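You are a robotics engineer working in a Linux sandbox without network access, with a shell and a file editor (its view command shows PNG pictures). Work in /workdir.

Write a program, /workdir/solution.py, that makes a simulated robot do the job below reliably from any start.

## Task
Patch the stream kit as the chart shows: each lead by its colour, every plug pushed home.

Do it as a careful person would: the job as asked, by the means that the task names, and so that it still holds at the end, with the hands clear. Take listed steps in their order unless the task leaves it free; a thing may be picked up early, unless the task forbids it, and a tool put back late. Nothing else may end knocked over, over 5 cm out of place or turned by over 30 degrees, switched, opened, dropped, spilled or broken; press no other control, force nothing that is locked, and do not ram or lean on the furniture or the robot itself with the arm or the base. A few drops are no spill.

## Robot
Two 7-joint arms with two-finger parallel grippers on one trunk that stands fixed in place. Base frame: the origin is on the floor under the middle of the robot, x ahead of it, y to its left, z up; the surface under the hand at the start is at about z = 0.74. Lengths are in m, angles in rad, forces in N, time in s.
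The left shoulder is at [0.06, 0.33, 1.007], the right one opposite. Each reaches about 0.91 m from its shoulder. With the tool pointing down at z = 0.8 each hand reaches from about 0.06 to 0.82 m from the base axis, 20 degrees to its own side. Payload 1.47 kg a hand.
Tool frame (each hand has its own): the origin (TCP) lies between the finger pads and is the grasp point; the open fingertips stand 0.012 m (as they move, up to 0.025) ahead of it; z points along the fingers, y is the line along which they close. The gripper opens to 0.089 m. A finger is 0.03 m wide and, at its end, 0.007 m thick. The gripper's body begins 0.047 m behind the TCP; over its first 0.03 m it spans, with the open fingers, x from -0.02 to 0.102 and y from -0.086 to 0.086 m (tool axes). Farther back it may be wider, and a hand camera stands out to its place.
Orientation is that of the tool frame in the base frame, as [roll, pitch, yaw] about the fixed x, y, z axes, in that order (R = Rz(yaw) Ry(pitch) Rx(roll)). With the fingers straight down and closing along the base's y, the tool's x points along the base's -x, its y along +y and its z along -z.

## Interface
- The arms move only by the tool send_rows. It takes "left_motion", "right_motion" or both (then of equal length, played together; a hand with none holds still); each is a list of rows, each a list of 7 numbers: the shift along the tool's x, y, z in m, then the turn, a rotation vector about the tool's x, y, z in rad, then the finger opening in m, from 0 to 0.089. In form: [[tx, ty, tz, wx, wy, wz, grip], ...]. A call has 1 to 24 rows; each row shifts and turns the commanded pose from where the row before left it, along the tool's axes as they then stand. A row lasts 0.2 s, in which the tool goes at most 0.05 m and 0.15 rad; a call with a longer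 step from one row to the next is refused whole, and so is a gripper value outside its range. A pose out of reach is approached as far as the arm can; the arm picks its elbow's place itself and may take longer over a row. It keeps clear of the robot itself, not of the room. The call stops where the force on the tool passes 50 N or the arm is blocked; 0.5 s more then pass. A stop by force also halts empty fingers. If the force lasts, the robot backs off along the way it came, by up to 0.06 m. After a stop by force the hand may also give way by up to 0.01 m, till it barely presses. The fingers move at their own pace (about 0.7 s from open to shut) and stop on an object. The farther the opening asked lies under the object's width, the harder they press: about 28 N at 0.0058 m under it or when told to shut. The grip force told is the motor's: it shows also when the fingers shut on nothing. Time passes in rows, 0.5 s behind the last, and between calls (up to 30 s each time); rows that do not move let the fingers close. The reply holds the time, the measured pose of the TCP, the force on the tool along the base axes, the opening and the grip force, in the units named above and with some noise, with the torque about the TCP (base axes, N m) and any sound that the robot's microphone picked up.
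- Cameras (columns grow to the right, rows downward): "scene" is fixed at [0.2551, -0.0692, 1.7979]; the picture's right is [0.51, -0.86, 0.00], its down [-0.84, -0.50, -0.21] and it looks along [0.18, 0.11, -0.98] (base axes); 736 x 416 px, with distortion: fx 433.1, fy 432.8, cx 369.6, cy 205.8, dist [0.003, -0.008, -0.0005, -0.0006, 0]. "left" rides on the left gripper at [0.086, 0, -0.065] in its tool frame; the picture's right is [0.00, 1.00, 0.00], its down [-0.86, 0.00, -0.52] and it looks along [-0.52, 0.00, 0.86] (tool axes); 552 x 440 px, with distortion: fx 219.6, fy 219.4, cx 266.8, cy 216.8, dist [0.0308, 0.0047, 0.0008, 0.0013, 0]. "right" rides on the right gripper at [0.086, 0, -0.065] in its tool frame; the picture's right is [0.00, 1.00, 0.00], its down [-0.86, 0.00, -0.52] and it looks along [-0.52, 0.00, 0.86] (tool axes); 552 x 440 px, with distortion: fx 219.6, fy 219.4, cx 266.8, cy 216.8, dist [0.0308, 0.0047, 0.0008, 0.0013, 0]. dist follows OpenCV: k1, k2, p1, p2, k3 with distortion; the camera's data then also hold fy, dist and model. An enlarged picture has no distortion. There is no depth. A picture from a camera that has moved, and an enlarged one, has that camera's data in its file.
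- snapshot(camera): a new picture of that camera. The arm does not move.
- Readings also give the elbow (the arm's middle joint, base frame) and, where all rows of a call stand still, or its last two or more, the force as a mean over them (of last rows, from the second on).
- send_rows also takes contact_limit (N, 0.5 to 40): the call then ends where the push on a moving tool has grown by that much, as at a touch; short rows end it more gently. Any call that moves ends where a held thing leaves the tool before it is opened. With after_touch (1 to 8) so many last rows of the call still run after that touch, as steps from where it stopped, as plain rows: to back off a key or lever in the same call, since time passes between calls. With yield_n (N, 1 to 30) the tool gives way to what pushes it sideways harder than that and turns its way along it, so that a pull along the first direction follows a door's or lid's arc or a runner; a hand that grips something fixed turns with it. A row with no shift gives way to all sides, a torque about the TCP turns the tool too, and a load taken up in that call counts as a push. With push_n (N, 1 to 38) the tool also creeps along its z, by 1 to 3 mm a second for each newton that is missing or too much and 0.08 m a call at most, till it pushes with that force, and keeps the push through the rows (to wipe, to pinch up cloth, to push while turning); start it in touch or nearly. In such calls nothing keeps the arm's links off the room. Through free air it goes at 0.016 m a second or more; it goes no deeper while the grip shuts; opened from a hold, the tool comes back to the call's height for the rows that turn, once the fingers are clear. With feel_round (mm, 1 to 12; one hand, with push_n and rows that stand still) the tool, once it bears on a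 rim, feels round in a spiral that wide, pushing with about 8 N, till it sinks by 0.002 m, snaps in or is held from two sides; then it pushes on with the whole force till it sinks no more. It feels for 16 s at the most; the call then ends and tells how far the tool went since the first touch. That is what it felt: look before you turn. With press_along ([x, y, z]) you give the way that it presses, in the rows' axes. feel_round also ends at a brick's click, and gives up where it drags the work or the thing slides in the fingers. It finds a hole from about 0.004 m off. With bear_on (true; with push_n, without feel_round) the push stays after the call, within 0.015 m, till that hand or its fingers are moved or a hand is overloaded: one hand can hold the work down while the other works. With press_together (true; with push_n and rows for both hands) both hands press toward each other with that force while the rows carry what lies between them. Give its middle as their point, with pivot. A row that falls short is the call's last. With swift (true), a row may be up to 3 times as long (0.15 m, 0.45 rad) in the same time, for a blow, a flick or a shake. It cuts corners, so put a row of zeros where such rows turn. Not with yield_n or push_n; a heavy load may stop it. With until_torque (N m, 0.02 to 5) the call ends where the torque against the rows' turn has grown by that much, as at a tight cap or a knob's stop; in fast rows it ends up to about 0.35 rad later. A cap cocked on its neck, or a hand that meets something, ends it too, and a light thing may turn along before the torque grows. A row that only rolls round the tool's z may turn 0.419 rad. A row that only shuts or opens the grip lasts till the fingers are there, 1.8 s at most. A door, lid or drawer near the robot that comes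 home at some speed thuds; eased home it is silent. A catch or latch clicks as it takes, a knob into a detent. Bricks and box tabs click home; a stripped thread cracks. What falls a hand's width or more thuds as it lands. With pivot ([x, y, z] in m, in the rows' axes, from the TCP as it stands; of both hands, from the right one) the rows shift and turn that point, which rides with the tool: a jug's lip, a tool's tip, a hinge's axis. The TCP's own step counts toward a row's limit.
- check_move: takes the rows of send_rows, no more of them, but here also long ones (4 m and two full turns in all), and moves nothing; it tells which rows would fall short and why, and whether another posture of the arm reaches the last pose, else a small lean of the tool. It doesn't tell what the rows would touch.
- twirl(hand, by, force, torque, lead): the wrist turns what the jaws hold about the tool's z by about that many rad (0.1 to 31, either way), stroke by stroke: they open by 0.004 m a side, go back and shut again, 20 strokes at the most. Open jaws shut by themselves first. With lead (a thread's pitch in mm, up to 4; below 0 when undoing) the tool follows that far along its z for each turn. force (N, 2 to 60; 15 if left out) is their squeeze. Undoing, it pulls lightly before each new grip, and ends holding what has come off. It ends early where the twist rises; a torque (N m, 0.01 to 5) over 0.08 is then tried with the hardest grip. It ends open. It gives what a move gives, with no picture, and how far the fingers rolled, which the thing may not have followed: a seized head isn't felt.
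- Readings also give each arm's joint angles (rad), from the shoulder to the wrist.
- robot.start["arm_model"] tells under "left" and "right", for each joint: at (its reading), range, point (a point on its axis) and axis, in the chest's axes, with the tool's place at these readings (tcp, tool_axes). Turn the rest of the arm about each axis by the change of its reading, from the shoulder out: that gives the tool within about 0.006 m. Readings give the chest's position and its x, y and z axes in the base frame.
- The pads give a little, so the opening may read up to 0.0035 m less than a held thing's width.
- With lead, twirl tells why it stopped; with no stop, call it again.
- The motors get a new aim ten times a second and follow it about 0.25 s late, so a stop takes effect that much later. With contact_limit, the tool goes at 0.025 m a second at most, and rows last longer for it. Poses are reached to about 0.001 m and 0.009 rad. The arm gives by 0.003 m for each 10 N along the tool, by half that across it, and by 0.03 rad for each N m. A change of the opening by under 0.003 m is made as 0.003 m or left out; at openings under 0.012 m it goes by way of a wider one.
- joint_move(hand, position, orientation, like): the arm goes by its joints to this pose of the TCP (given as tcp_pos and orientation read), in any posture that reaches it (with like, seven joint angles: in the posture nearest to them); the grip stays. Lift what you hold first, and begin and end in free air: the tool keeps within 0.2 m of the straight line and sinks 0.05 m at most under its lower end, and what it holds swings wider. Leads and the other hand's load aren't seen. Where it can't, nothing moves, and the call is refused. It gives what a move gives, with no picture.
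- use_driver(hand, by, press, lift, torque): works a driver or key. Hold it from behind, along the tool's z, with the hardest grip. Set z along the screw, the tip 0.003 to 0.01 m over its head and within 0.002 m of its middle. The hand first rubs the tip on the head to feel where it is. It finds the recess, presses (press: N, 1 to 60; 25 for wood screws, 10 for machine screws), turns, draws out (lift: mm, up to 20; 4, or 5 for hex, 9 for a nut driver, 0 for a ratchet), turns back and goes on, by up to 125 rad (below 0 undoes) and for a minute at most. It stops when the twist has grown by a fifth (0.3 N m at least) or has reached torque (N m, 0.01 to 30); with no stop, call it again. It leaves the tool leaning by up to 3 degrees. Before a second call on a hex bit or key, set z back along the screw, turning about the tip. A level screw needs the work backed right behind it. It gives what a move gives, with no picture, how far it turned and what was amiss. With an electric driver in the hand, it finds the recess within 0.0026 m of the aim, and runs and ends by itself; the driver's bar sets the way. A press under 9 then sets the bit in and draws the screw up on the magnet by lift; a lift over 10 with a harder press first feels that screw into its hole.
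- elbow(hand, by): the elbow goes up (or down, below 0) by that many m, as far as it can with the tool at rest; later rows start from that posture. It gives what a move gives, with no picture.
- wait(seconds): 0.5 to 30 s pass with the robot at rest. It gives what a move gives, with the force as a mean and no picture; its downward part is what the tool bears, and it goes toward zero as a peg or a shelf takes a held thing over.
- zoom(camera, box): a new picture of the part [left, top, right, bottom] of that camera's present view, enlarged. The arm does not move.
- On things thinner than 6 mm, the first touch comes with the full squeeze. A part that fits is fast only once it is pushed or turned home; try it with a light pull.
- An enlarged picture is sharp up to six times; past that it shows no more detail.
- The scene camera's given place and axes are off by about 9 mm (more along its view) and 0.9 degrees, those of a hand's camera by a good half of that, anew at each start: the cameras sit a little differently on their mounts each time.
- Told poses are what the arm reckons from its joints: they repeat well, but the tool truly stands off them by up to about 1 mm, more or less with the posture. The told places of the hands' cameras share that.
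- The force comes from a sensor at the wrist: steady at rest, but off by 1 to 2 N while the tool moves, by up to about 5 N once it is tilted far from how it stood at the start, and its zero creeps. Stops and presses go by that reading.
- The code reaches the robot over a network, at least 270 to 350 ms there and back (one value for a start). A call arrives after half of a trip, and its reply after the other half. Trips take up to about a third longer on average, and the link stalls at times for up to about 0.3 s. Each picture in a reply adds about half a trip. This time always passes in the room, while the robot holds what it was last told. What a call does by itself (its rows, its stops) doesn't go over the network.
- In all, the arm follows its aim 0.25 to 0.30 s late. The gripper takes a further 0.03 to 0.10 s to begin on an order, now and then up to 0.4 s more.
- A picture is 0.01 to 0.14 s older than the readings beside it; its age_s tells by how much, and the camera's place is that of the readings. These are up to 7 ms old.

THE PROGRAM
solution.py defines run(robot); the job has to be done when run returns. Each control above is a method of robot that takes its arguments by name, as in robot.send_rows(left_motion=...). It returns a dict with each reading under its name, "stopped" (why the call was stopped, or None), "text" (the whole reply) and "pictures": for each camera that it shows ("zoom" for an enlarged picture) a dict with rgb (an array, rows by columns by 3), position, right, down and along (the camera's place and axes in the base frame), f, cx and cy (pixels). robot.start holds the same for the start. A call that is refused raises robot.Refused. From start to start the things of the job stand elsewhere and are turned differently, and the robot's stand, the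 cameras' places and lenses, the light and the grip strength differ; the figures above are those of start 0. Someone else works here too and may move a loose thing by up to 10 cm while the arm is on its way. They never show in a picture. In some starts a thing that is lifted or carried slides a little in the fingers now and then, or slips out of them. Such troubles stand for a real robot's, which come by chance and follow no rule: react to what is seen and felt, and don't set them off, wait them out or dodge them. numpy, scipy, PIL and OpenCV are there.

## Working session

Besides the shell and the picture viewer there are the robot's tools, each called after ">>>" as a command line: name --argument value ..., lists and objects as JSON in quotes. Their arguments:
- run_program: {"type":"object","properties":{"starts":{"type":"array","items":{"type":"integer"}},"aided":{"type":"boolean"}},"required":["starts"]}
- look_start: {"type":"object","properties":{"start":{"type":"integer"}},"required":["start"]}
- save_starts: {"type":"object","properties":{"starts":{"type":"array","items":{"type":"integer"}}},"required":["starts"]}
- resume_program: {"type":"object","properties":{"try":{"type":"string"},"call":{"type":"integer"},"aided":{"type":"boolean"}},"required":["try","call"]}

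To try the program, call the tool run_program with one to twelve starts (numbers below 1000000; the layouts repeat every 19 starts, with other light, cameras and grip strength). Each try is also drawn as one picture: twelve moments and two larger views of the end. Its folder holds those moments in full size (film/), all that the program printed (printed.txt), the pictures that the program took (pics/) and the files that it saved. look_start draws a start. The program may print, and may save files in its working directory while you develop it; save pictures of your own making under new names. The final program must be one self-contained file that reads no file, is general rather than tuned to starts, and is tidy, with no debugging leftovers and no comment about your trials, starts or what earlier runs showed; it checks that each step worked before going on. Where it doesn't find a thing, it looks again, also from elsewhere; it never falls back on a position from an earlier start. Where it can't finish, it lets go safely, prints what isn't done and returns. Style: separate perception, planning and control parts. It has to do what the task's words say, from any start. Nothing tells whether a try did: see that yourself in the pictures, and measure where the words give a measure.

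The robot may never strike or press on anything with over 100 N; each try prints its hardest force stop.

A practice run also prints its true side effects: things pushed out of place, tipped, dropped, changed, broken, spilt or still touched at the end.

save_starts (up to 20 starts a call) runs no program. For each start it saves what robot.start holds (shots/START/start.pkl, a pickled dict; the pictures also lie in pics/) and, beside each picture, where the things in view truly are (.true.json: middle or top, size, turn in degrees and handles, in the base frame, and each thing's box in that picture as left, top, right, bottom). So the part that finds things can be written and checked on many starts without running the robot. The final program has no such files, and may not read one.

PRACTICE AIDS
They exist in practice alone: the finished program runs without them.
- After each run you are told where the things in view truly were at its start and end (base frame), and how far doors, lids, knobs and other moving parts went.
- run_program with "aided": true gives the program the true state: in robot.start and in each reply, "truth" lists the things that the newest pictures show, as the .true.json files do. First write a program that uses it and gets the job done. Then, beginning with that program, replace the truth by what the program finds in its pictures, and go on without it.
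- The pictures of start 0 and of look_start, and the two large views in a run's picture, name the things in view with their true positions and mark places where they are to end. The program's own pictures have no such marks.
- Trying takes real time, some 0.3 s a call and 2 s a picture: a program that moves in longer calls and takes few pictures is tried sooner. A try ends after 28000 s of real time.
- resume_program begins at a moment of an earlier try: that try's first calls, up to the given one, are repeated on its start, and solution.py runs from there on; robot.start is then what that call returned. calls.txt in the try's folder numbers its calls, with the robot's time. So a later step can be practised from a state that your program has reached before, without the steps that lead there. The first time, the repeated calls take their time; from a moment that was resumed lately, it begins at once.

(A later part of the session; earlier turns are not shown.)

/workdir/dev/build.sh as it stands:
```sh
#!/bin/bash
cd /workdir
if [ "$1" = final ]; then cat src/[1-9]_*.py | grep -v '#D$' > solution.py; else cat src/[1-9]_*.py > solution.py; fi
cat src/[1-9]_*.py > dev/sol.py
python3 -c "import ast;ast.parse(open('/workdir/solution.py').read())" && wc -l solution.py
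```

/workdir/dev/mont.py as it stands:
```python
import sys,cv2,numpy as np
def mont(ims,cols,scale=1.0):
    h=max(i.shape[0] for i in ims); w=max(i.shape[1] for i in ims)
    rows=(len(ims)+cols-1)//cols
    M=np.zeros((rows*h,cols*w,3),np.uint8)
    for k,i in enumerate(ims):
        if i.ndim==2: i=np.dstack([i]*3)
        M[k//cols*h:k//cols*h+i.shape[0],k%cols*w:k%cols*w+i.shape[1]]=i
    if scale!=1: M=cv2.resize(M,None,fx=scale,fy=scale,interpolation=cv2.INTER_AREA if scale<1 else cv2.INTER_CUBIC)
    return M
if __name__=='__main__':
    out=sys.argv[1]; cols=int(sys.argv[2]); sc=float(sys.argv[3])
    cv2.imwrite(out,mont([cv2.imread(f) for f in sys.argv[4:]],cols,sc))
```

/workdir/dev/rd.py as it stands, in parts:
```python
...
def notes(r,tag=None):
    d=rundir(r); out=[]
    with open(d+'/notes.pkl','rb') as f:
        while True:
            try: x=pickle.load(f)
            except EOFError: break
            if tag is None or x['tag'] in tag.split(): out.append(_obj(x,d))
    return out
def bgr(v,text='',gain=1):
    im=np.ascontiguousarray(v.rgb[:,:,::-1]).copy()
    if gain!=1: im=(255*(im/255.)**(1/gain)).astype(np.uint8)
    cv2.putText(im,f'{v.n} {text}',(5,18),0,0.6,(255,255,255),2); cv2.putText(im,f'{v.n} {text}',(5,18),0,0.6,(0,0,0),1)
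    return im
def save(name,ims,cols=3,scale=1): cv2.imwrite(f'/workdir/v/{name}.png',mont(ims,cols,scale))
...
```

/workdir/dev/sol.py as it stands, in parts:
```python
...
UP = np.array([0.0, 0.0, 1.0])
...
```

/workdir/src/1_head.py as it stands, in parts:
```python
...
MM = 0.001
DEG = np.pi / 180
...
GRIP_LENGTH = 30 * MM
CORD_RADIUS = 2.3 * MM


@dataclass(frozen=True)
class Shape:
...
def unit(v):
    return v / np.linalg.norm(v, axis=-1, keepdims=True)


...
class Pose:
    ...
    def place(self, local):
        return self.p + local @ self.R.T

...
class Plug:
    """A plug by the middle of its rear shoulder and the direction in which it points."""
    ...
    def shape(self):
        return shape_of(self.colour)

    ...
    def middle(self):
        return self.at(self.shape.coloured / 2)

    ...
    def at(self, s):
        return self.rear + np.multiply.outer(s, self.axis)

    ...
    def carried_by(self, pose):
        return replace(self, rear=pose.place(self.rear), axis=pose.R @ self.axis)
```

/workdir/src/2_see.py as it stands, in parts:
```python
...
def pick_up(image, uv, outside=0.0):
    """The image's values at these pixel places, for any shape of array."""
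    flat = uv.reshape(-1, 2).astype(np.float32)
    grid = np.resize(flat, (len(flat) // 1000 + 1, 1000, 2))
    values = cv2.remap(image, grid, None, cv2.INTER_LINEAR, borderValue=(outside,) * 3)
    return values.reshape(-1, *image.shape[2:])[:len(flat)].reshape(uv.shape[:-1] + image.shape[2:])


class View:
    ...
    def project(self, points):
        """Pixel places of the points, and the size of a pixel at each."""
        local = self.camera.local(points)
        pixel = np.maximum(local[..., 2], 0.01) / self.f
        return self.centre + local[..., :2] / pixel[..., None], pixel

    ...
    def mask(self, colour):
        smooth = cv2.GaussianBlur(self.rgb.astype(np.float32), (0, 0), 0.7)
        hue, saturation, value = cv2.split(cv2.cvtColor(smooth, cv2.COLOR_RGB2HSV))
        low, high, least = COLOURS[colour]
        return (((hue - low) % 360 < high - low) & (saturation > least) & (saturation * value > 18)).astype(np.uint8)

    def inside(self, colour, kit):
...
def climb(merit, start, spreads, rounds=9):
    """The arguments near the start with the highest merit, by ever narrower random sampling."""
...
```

View /workdir/v/a.png

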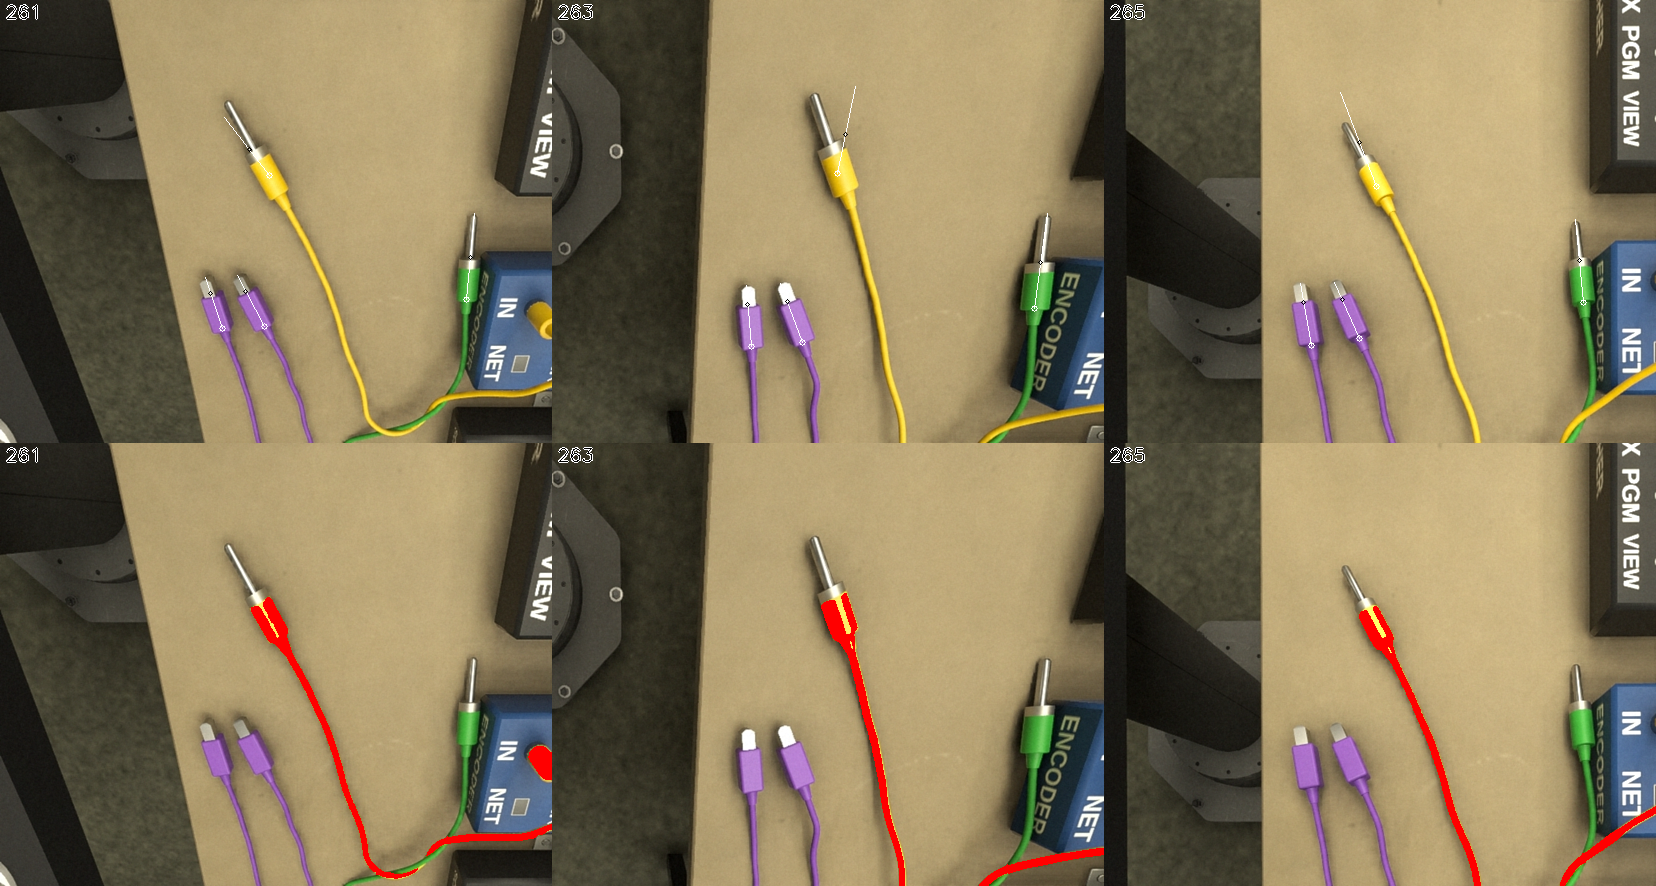

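```bash
cd /workdir; cat > src/3_hold.py <<'E'
# ---- The plug in the fingers ----

def held_edges(shape, nose_width):
    """A plug's edges as places (along, across, toward the camera): those that run along it, and those across."""
    def sides(first, last, n):
        return [np.linspace(np.multiply(first, [1, side, 1]), np.multiply(last, [1, side, 1]), n) for side in (-1, 1)]

    def bar(s, half, out, n):
        return np.linspace((s, -half, out), (s, half, out), n)

    def arc(s, radius, span, n):
        angles = np.linspace(-span, span, n) * DEG
        return np.column_stack([np.full(n, s), radius * np.sin(angles), radius * np.cos(angles)])

    along, across = sides((-2, 3.97, 0), (-8, 3.13, 0), 4), [arc(0, 4.25, 45, 9)]
    if shape.keyed:
        w, t = nose_width / 2, (sum(NOSE) - nose_width) / 2
        along += sides((5, 7.2, 6), (26, 7.2, 6), 6) + sides((34, w, t), (40, w, t), 8)
        across += [bar(29.6, 4, 6.7, 9), bar(43, w - 2.2, t - 1.8, 9)]
    else:
        along += sides((4, 7.15, 0.4), (29, 7.15, 0.4), 8) + sides((35, 3.1, 0), (56, 3.1, 0), 6)
        across += [arc(24, 7.15, 45, 9), arc(30, 7.1, 45, 9), arc(60, 1.9, 40, 9)]
    return np.concatenate(along) * MM, np.concatenate(across) * MM


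def edge_maps(view, blur):
    """How sharp the upright and the level edges of the picture are, each relative to its surroundings."""
    maps = []
    for dx, dy in ((1, 0), (0, 1)):
        smooth = cv2.GaussianBlur(view.rgb.astype(np.float32), (0, 0), sigmaX=blur if dx else 2.5,
                                  sigmaY=blur if dy else 2.5)
        slope = np.linalg.norm(cv2.Sobel(smooth, cv2.CV_32F, dx, dy, ksize=1), axis=2) * blur
        maps.append(slope / (cv2.dilate(slope, np.ones((1 + 16 * dy, 1 + 16 * dx))) + 4))
    return maps


def measure_held(view, hand, guess):
    """The held plug in the tool frame, and whether a keyed nose has its wide side across the jaws."""
    side = np.array([0.0, 1.0, 0.0])
    axis = unit(guess.axis * [1, 0, 1])
    frame = np.array([axis, side, np.cross(side, axis)])
    spreads = np.array([8 * MM, 0.6 * MM, 3 * MM, 1.5 * DEG, 8 * DEG])

    def poses(x):
        axes = unit(axis + x[:, 3:] @ frame[1:])
        return guess.middle * [1, 0, 1] + x[:, :3] @ frame - axes * guess.shape.coloured / 2, axes

    def merit(x, maps, edges):
        rears, axes = poses(x)
        across = unit(side - axes[:, 1:2] * axes)
        frames = np.stack([axes, across, np.cross(across, axes)], 1)
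        sharpness = [pick_up(image, view.project(hand.place(rears[:, None] + places @ frames))[0]).mean(1)
                     for image, places in zip(maps, edges)]
        return np.mean(sharpness, 0) - 0.015 * np.square(x / spreads).sum(1)

    coarse, fine = edge_maps(view, 2.0), edge_maps(view, 0.8)
    grid = np.array(list(product(np.arange(-14, 14.1, 0.6) * MM, np.array([-0.6, 0, 0.6]) * MM,
                                 np.arange(-6, 6.1, 2) * MM, [0], np.arange(-18, 18.1, 3) * DEG)))
    fits = []
    for nose_width in NOSE if guess.shape.keyed else NOSE[:1]:
        edges = held_edges(guess.shape, nose_width)
        x = grid[merit(grid, coarse, edges).argmax()]
        x, _ = climb(lambda trials: merit(trials, coarse, edges), x, [0.8 * MM, 0.4 * MM, 1.5 * MM, DEG, 2 * DEG])
        x, score = climb(lambda trials: merit(trials, fine, edges), x, [0.5 * MM, 0.2 * MM, MM, 0.5 * DEG, DEG], 12)
        rears, axes = poses(x[None])
        fits.append((Plug(guess.colour, rears[0], axes[0], score), nose_width == max(NOSE)))
    return max(fits, key=lambda fit: fit[0].score)


E
python3 - <<'E'
import re
p='/workdir/src/1_head.py'; s=open(p).read()
s=s.replace("CORD_RADIUS = 2.3 * MM\n","CORD_RADIUS = 2.3 * MM\nCORD_LENGTH = 0.42\nNOSE = (8.0, 11.7)  # the sides of a keyed plug's nose, in mm\n")
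open(p,'w').write(s)
p='/workdir/src/2_see.py'; s=open(p).read()
s=s.replace('''        return (((hue - low) % 360 < high - low) & (saturation > least) & (saturation * value > 18)).astype(np.uint8)
''','''        tinted = (hue - low) % 360 < high - low
        plain = (tinted & (saturation > least) & (saturation * value > 18)).astype(np.uint8)
        window = np.ones((int(self.f / 60) * 2 + 1,) * 2, np.uint8)
        gleam = tinted & (value > 0.95 * cv2.dilate(value * plain, window))
        return plain | (cv2.morphologyEx(plain, cv2.MORPH_CLOSE, window) & gleam)
''')
open(p,'w').write(s)
E
dev/build.sh; cat > /tmp/a.py <<'E'
import sys,time; sys.path.insert(0,'/workdir/dev')
from rd import *
ims=[]
np.set_printoptions(precision=2,suppress=True,linewidth=200)
for x in notes(12,'shut lifted hover home'):
    v=x['view'] if 'view' in x else x['views'][1]
    held=x['held']; t=time.time()
    m,wide=measure_held(v,x['hand'],held)
    w=m.carried_by(x['hand'])
    extra=''
    if x['tag']=='shut': extra=f"z {(w.middle[2]-x['kit'].table)/MM:.2f} elev {np.degrees(np.arcsin(w.axis[2])):.1f}"
    if x['tag']=='home': extra=f"front {(w.at(0.03)-x['socket'])/MM} tilt {np.degrees(w.axis[:2])}"
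    print(v.n,x['tag'],m.colour,round(m.score,2),wide,'dmid',(m.middle-held.middle)/MM,'dtip',(m.tip-held.tip)/MM,'dang %.1f yaw %.1f'%(np.degrees(np.arctan2(m.axis[0],m.axis[2])-np.arctan2(held.axis[0],held.axis[2])),np.degrees(m.axis[1])),extra,round(time.time()-t,2))
    if v.n not in (73,79,118,124,194,200): continue
    im=bgr(v,x['tag'],1.5); k=3
    big=cv2.resize(im,None,fx=k,fy=k,interpolation=cv2.INTER_CUBIC)
    ac=unit(np.array([0,1,0])-m.axis[1]*m.axis); fr=np.array([m.axis,ac,np.cross(ac,m.axis)])
    uv=v.project(x['hand'].place(m.rear+np.concatenate(held_edges(m.shape,NOSE[int(wide)]))@fr))[0]
    for p in uv: cv2.circle(big,tuple(((p+0.5)*k-0.5).round().astype(int)),1,(0,0,255),-1)
    c=int(uv[:,0].mean()*k)
    ims.append(big[250:,c-160:c+160])
save('a',ims,6,1)
E
python3 /tmp/a.py
```

```text
1327 solution.py
73 shut green 0.6 False dmid [-1.94 -0.4   1.17] dtip [-1.59 -0.12  0.97] dang 0.5 yaw 0.3 z 5.39 elev -0.2 0.16
75 lifted green 0.56 False dmid [-1.69 -0.51  0.87] dtip [-2.37 -0.29  1.24] dang -0.9 yaw 0.3  0.12
79 hover green 0.65 False dmid [ 0.06 -0.41 -0.74] dtip [-0.04  0.25 -0.69] dang -0.1 yaw 0.8  0.11
97 home green 0.43 False dmid [-2.76 -0.38 -0.1 ] dtip [-1.52 -0.46 -0.81] dang 1.7 yaw -0.1 front [ 1.42 -3.64 -1.95] tilt [0.15 1.3 ] 0.12
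118 shut purple 0.73 False dmid [-0.41 -0.32  1.88] dtip [ 1.12 -0.72  0.7 ] dang 4.0 yaw -0.8 z 9.40 elev 2.1 0.18
120 lifted purple 0.75 False dmid [-1.17 -0.13  2.08] dtip [ 0.58 -0.42  0.72] dang 4.5 yaw -0.6  0.18
124 hover purple 0.74 False dmid [ 1.05 -0.48  0.17] dtip [ 2.18 -0.68 -0.68] dang 2.9 yaw -0.4  0.18
194 shut yellow 0.6 False dmid [-1.76 -0.65  0.89] dtip [-2.24 -0.74  1.16] dang -0.7 yaw -0.1 z 5.18 elev -0.2 0.12
196 lifted yellow 0.66 False dmid [-1.88 -0.52  0.81] dtip [-2.27 -0.46  1.04] dang -0.5 yaw 0.1  0.12
200 hover yellow 0.58 False dmid [-2.34 -0.32  1.31] dtip [-2.16 -0.14  1.21] dang 0.2 yaw 0.2  0.11
218 home yellow 0.43 False dmid [-2.34 -0.42  1.25] dtip [-0.59 -0.51  0.18] dang 2.4 yaw -0.1 front [ 1.06 -2.68 -1.93] tilt [-0.55  1.94] 0.12
282 shut blue 0.58 False dmid [-0.54 -0.47  1.4 ] dtip [-0.87 -0.32  1.62] dang -0.5 yaw 0.2 z 6.91 elev -2.3 0.11
284 lifted blue 0.59 False dmid [-1.09 -0.75  1.36] dtip [-1.4  -0.46  1.57] dang -0.4 yaw 0.3  0.11
288 hover blue 0.53 False dmid [-0.12 -1.04 -0.21] dtip [-0.23 -0.73 -0.14] dang -0.1 yaw 0.4  0.11
313 home blue 0.27 False dmid [-1.13 -0.88 -4.23] dtip [ 1.14 -1.93 -5.93] dang 3.4 yaw -1.3 front [-0.09 -1.91  3.47] tilt [-0.5  2.1] 0.13
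334 shut blue 0.57 False dmid [-0.59 -0.84  1.24] dtip [ 0.05 -0.74  0.79] dang 0.9 yaw 0.1 z 8.81 elev -8.1 0.11
336 lifted blue 0.64 False dmid [-0.35 -0.62  1.35] dtip [ 0.32 -0.41  0.88] dang 1.0 yaw 0.3  0.12
340 hover blue 0.56 False dmid [ 0.99 -0.66 -1.93] dtip [ 7.65 -1.45 -7.52] dang 10.4 yaw -1.0  0.11
389 shut red 0.45 False dmid [-0.26 -1.2  -0.9 ] dtip [-1.4  -1.5   0.18] dang -1.9 yaw -0.4 z 7.70 elev -1.1 0.11
391 lifted red 0.52 False dmid [-0.2  -1.09 -0.99] dtip [-1.34 -1.26  0.09] dang -1.9 yaw -0.2  0.11
395 hover red 0.35 False dmid [2.73 0.64 3.96] dtip [4.04 1.37 2.61] dang 2.2 yaw 0.9  0.11
425 home red 0.38 False dmid [-3.77 -0.89 -8.1 ] dtip [-3.67 -1.39 -8.21] dang 0.2 yaw -0.6 front [ 0.04 -2.61  4.94] tilt [ 0.08 -0.6 ] 0.11
454 shut blue 0.43 False dmid [-0.79  0.38  1.  ] dtip [-1.23  1.28  1.26] dang -0.6 yaw 1.1 z 7.46 elev -5.5 0.12
456 lifted blue 0.57 False dmid [-0.83 -1.37  0.94] dtip [-1.4  -0.44  1.28] dang -0.8 yaw 1.1  0.11
460 hover blue 0.56 False dmid [-0.07 -0.84  0.45] dtip [0.12 0.31 0.31] dang 0.3 yaw 1.4  0.11
481 home blue 0.41 False dmid [-0.16 -0.84 -2.33] dtip [-1.93 -0.56 -1.27] dang -2.5 yaw 0.3 front [ 1.68 -4.   -1.67] tilt [ 2.07 -2.41] 0.11
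```

View /workdir/v/a.png

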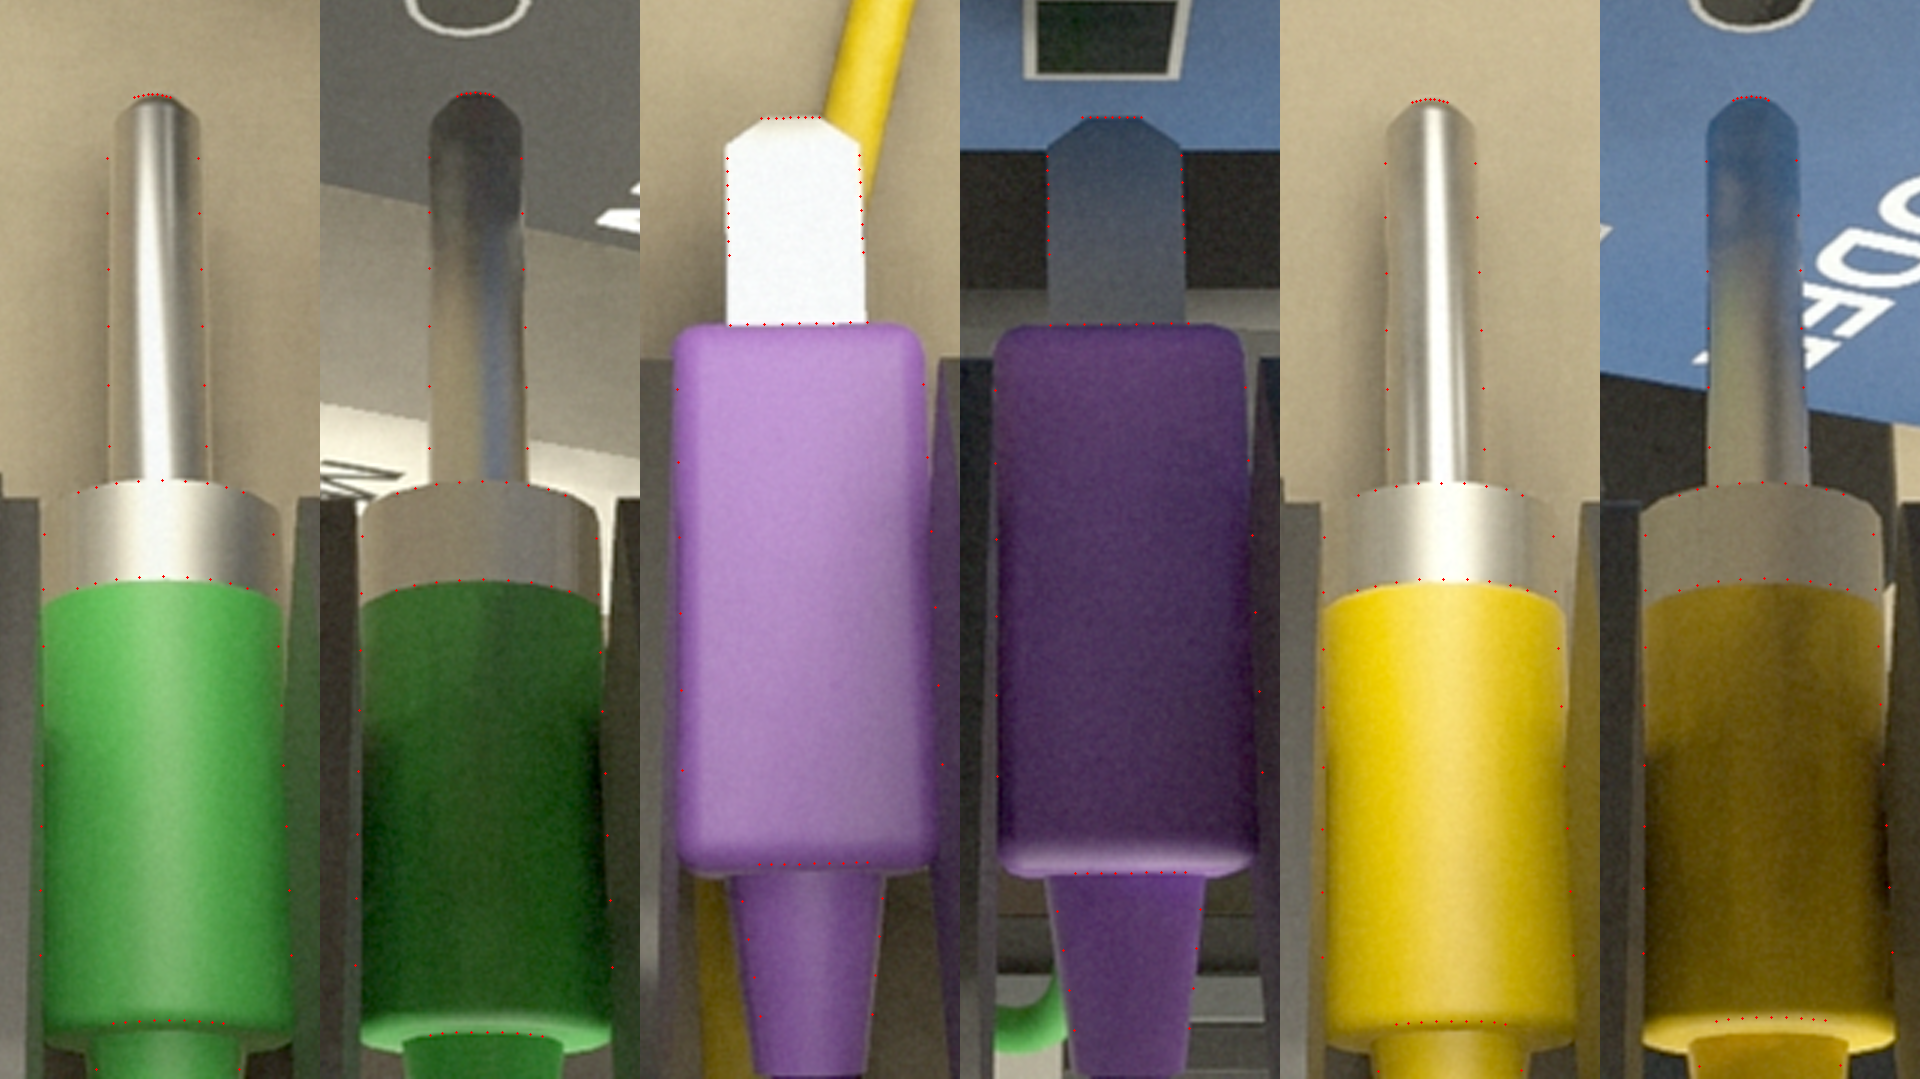

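```bash
cd /workdir; cat > /tmp/a.py <<'E'
import sys,time; sys.path.insert(0,'/workdir/dev')
from rd import *
# rectified top views of flat-lying plugs from 'shut' and 'relook' pictures, on the plane through the axis
ims=[]
for x in notes(12,'shut relook'):
    v=x['view']
    if v.n not in (69,73,190,194,114,118,278,282): continue
    p=x['plug'] if x['tag']=='relook' else x['held'].carried_by(x['hand'])
    ax=unit(p.axis*[1,1,0]) if p.colour!='purple' else p.axis
    rear=p.rear.copy()
    if p.colour!='purple': rear[2]=0.7475
    side=unit(np.cross(UP,ax))
    s=np.arange(-14,64,0.07)*MM; w=np.arange(-8.4,8.4,0.07)*MM
    pts=rear+s[::-1,None,None]*ax+w[None,::-1,None]*side
    im=cv2.remap(bgr(v,'',1.2),v.project(pts)[0].astype(np.float32),None,cv2.INTER_CUBIC)
    for k in (-10,0,24,30,43,60):
        r=int((64-k)/0.07); im[r,::6]=(0,0,255)
    for k in (-7.5,7.5,-3.175,3.175):
        c=int((8.4+k)/0.07); im[::6,c]=(0,0,255)
    cv2.putText(im,str(v.n),(5,20),0,0.7,(255,255,255),2)
    ims.append(im)
save('a',ims,8,1)
E
python3 /tmp/a.py
```

```text
(no output)
```

View /workdir/v/a.png

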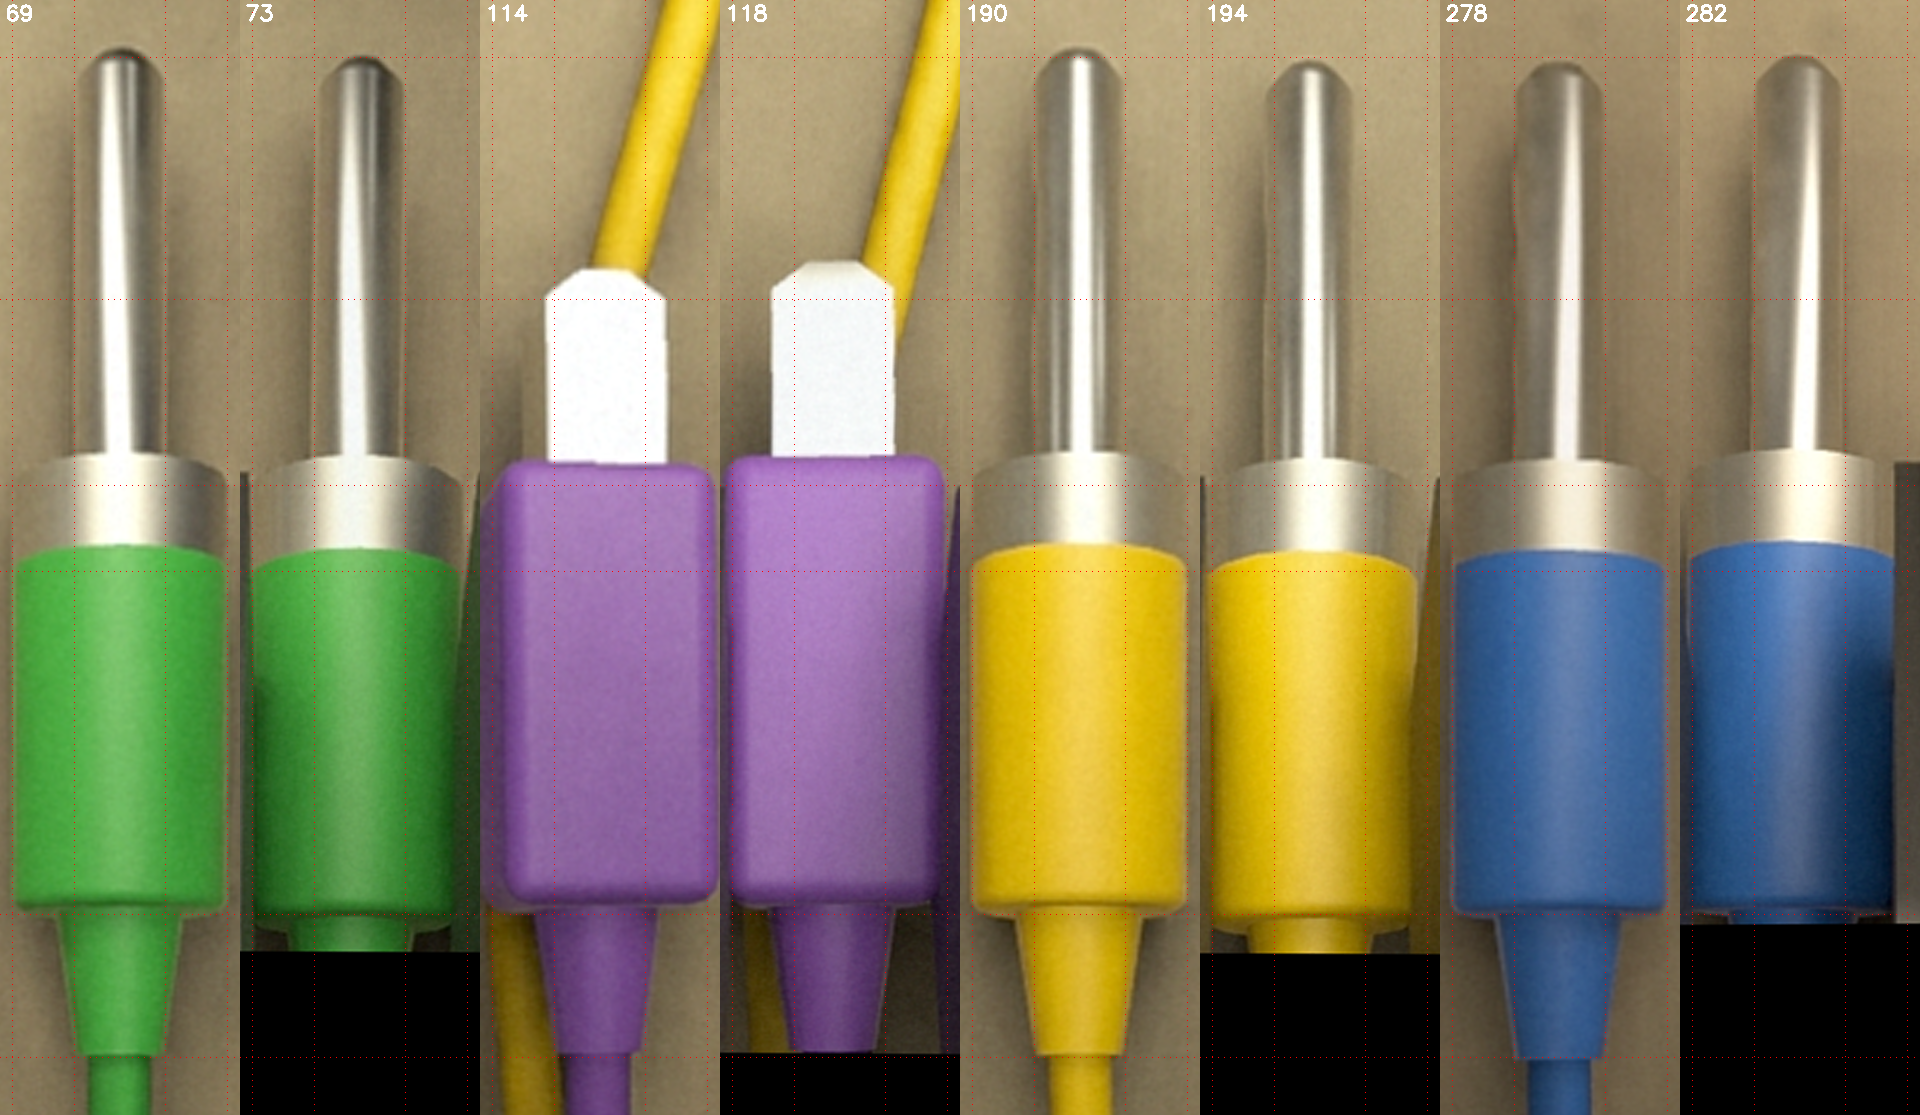

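```bash
cd /workdir; python3 - <<'E'
p='/workdir/src/3_hold.py'; s=open(p).read()
a=s.index("    along, across = sides((-2"); b=s.index("    return np.concatenate(along)")
s=s[:a]+'''    along = sides((-1, 4.11, 0), (-9, 2.99, 0), 7)
    across = [arc(-10, 2.85, 50, 5), *sides((0.05, 4.9, 0), (0.05, 6.0, 0), 4)]
    if shape.keyed:
        w, t = nose_width / 2, (sum(NOSE) - nose_width) / 2
        along += sides((34, w, t), (40, w, t), 9)
        across += [bar(29.6, 4, 6.7, 9), bar(43, w - 2.2, t - 1.8, 9)]
    else:
        along += sides((35, 3.175, 0), (56, 3.175, 0), 7) + sides((23, 7.5, 0.4), (29, 7.5, 0.4), 3)
        across += [arc(24, 7.5, 45, 9), arc(30, 7.4, 45, 9), arc(60, 1.9, 40, 9)]
'''+s[b:]
open(p,'w').write(s)
E
dev/build.sh; cat > dev/held.py <<'E'
import sys,time; sys.path.insert(0,'/workdir/dev')
from rd import *
ims=[]
np.set_printoptions(precision=2,suppress=True,linewidth=200)
show=[int(a) for a in sys.argv[2:]]
for x in notes(sys.argv[1],'shut lifted hover home held'):
    v=x['view'] if 'view' in x else x['views'][1]
    held=x['held']; t=time.time()
    m,wide=measure_held(v,x['hand'],held)
    w=m.carried_by(x['hand'])
    extra=''
    if x['tag']=='shut': extra=f"z {(w.middle[2]-x['kit'].table)/MM:.2f} elev {np.degrees(np.arcsin(w.axis[2])):.1f}"
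    if x['tag']=='home': extra=f"front {(w.at(0.03)-x['socket'])/MM} tilt {np.degrees(w.axis[:2])}"
    print(v.n,x['tag'],m.colour,round(m.score,2),wide,'dmid',(m.middle-held.middle)/MM,'dtip',(m.tip-held.tip)/MM,'dang %.1f yaw %.1f'%(np.degrees(np.arctan2(m.axis[0],m.axis[2])-np.arctan2(held.axis[0],held.axis[2])),np.degrees(m.axis[1])),extra)
    if v.n not in show: continue
    im=bgr(v,x['tag'],1.5); k=3
    big=cv2.resize(im,None,fx=k,fy=k,interpolation=cv2.INTER_CUBIC)
    ac=unit(np.array([0,1,0])-m.axis[1]*m.axis); fr=np.array([m.axis,ac,np.cross(ac,m.axis)])
    uv=v.project(x['hand'].place(m.rear+np.concatenate(held_edges(m.shape,NOSE[int(wide)]))@fr))[0]
    for p in uv: cv2.circle(big,tuple(((p+0.5)*k-0.5).round().astype(int)),1,(0,0,255),-1)
    c=int(uv[:,0].mean()*k)
    ims.append(big[100:,c-160:c+160])
if ims: save('a',ims,6,1)
E
python3 dev/held.py 12
```

```text
1328 solution.py
73 shut green 0.52 False dmid [ 0.53 -0.37 -2.02] dtip [-0.12 -0.12 -1.67] dang -0.9 yaw 0.3 z 9.12 elev -1.5
75 lifted green 0.55 False dmid [ 0.05 -0.62 -1.47] dtip [-0.52 -0.2  -1.15] dang -0.8 yaw 0.5 
79 hover green 0.56 False dmid [-2.53 -0.22  2.19] dtip [-1.18  0.32  1.4 ] dang 1.9 yaw 0.6 
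97 home green 0.34 False dmid [-2.45 -0.25 -0.36] dtip [ 1.71 -0.39 -2.96] dang 5.9 yaw -0.2 front [ 0.79 -2.05 -1.81] tilt [-1.71  5.01]
118 shut purple 0.8 False dmid [ 0.82 -0.43  0.21] dtip [ 1.9  -0.77 -0.6 ] dang 2.8 yaw -0.7 z 11.40 elev 0.8
120 lifted purple 0.84 False dmid [ 0.41 -0.35 -0.06] dtip [ 1.49 -0.42 -0.87] dang 2.8 yaw -0.1 
124 hover purple 0.71 False dmid [ 1.12 -0.48  0.07] dtip [ 2.21 -0.68 -0.74] dang 2.8 yaw -0.4 
194 shut yellow 0.48 False dmid [-2.59 -0.52  1.73] dtip [-2.52 -0.69  1.69] dang 0.1 yaw -0.2 z 4.04 elev 0.5
196 lifted yellow 0.58 False dmid [-1.95 -0.33  0.73] dtip [-2.17 -0.53  0.86] dang -0.3 yaw -0.2 
200 hover yellow 0.58 False dmid [ 0.44 -0.38 -2.36] dtip [-0.46 -0.21 -1.85] dang -1.2 yaw 0.2 
218 home yellow 0.36 False dmid [ 0.51 -0.31 -2.25] dtip [ 3.43  0.09 -4.09] dang 4.1 yaw 0.5 front [-0.67  1.76 -0.35] tilt [-0.71  3.72]
282 shut blue 0.43 False dmid [ 0.08 -0.15  0.42] dtip [-0.46 -0.35  0.79] dang -0.8 yaw -0.2 z 7.99 elev -2.6
284 lifted blue 0.51 False dmid [-0.27 -0.54  0.18] dtip [-0.92 -0.32  0.62] dang -0.9 yaw 0.3 
288 hover blue 0.43 False dmid [-0.56 -1.07  0.17] dtip [-0.26 -0.89 -0.04] dang 0.4 yaw 0.2 
313 home blue 0.21 False dmid [ 3.94 -0.05  5.44] dtip [6.64 0.29 3.41] dang 4.0 yaw 0.4 front [ 1.56 -3.19 -7.3 ] tilt [1.11 2.9 ]
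334 shut blue 0.45 False dmid [ 0.92 -0.61 -0.84] dtip [ 0.8  -0.58 -0.76] dang -0.2 yaw 0.0 z 11.34 elev -9.2
336 lifted blue 0.56 False dmid [ 0.67 -0.52 -0.1 ] dtip [ 0.87 -0.4  -0.24] dang 0.3 yaw 0.1 
340 hover blue 0.36 False dmid [5.51 0.4  6.93] dtip [9.63 0.65 3.72] dang 6.2 yaw 0.3 
389 shut red 0.31 False dmid [-2.97  0.58  2.64] dtip [-2.53  1.4   2.19] dang 0.8 yaw 1.0 z 3.30 elev 1.5
391 lifted red 0.43 False dmid [-0.18 -0.98 -1.08] dtip [-1.27 -1.3  -0.04] dang -1.8 yaw -0.4 
395 hover red 0.37 False dmid [1.79 0.35 5.36] dtip [3.83 1.32 3.21] dang 3.5 yaw 1.2 
425 home red 0.3 False dmid [-4.71  0.16 -6.89] dtip [-3.93  0.32 -7.67] dang 1.3 yaw 0.2 front [ 1.44 -3.65  4.77] tilt [0.77 0.6 ]
454 shut blue 0.32 False dmid [2.62 0.34 5.  ] dtip [-6.38  1.05  9.41] dang -12.0 yaw 0.8 z 7.77 elev -16.9
456 lifted blue 0.51 False dmid [ 1.21 -1.02 -1.88] dtip [-0.24 -0.4  -1.01] dang -2.0 yaw 0.7 
460 hover blue 0.49 False dmid [-0.57 -0.46  0.9 ] dtip [0.05 0.33 0.5 ] dang 0.9 yaw 0.9 
481 home blue 0.3 False dmid [-0.85 -0.71 -1.3 ] dtip [-2.08 -1.5  -0.56] dang -1.7 yaw -0.9 front [ 1.82 -4.93 -2.18] tilt [ 0.59 -2.28]
```

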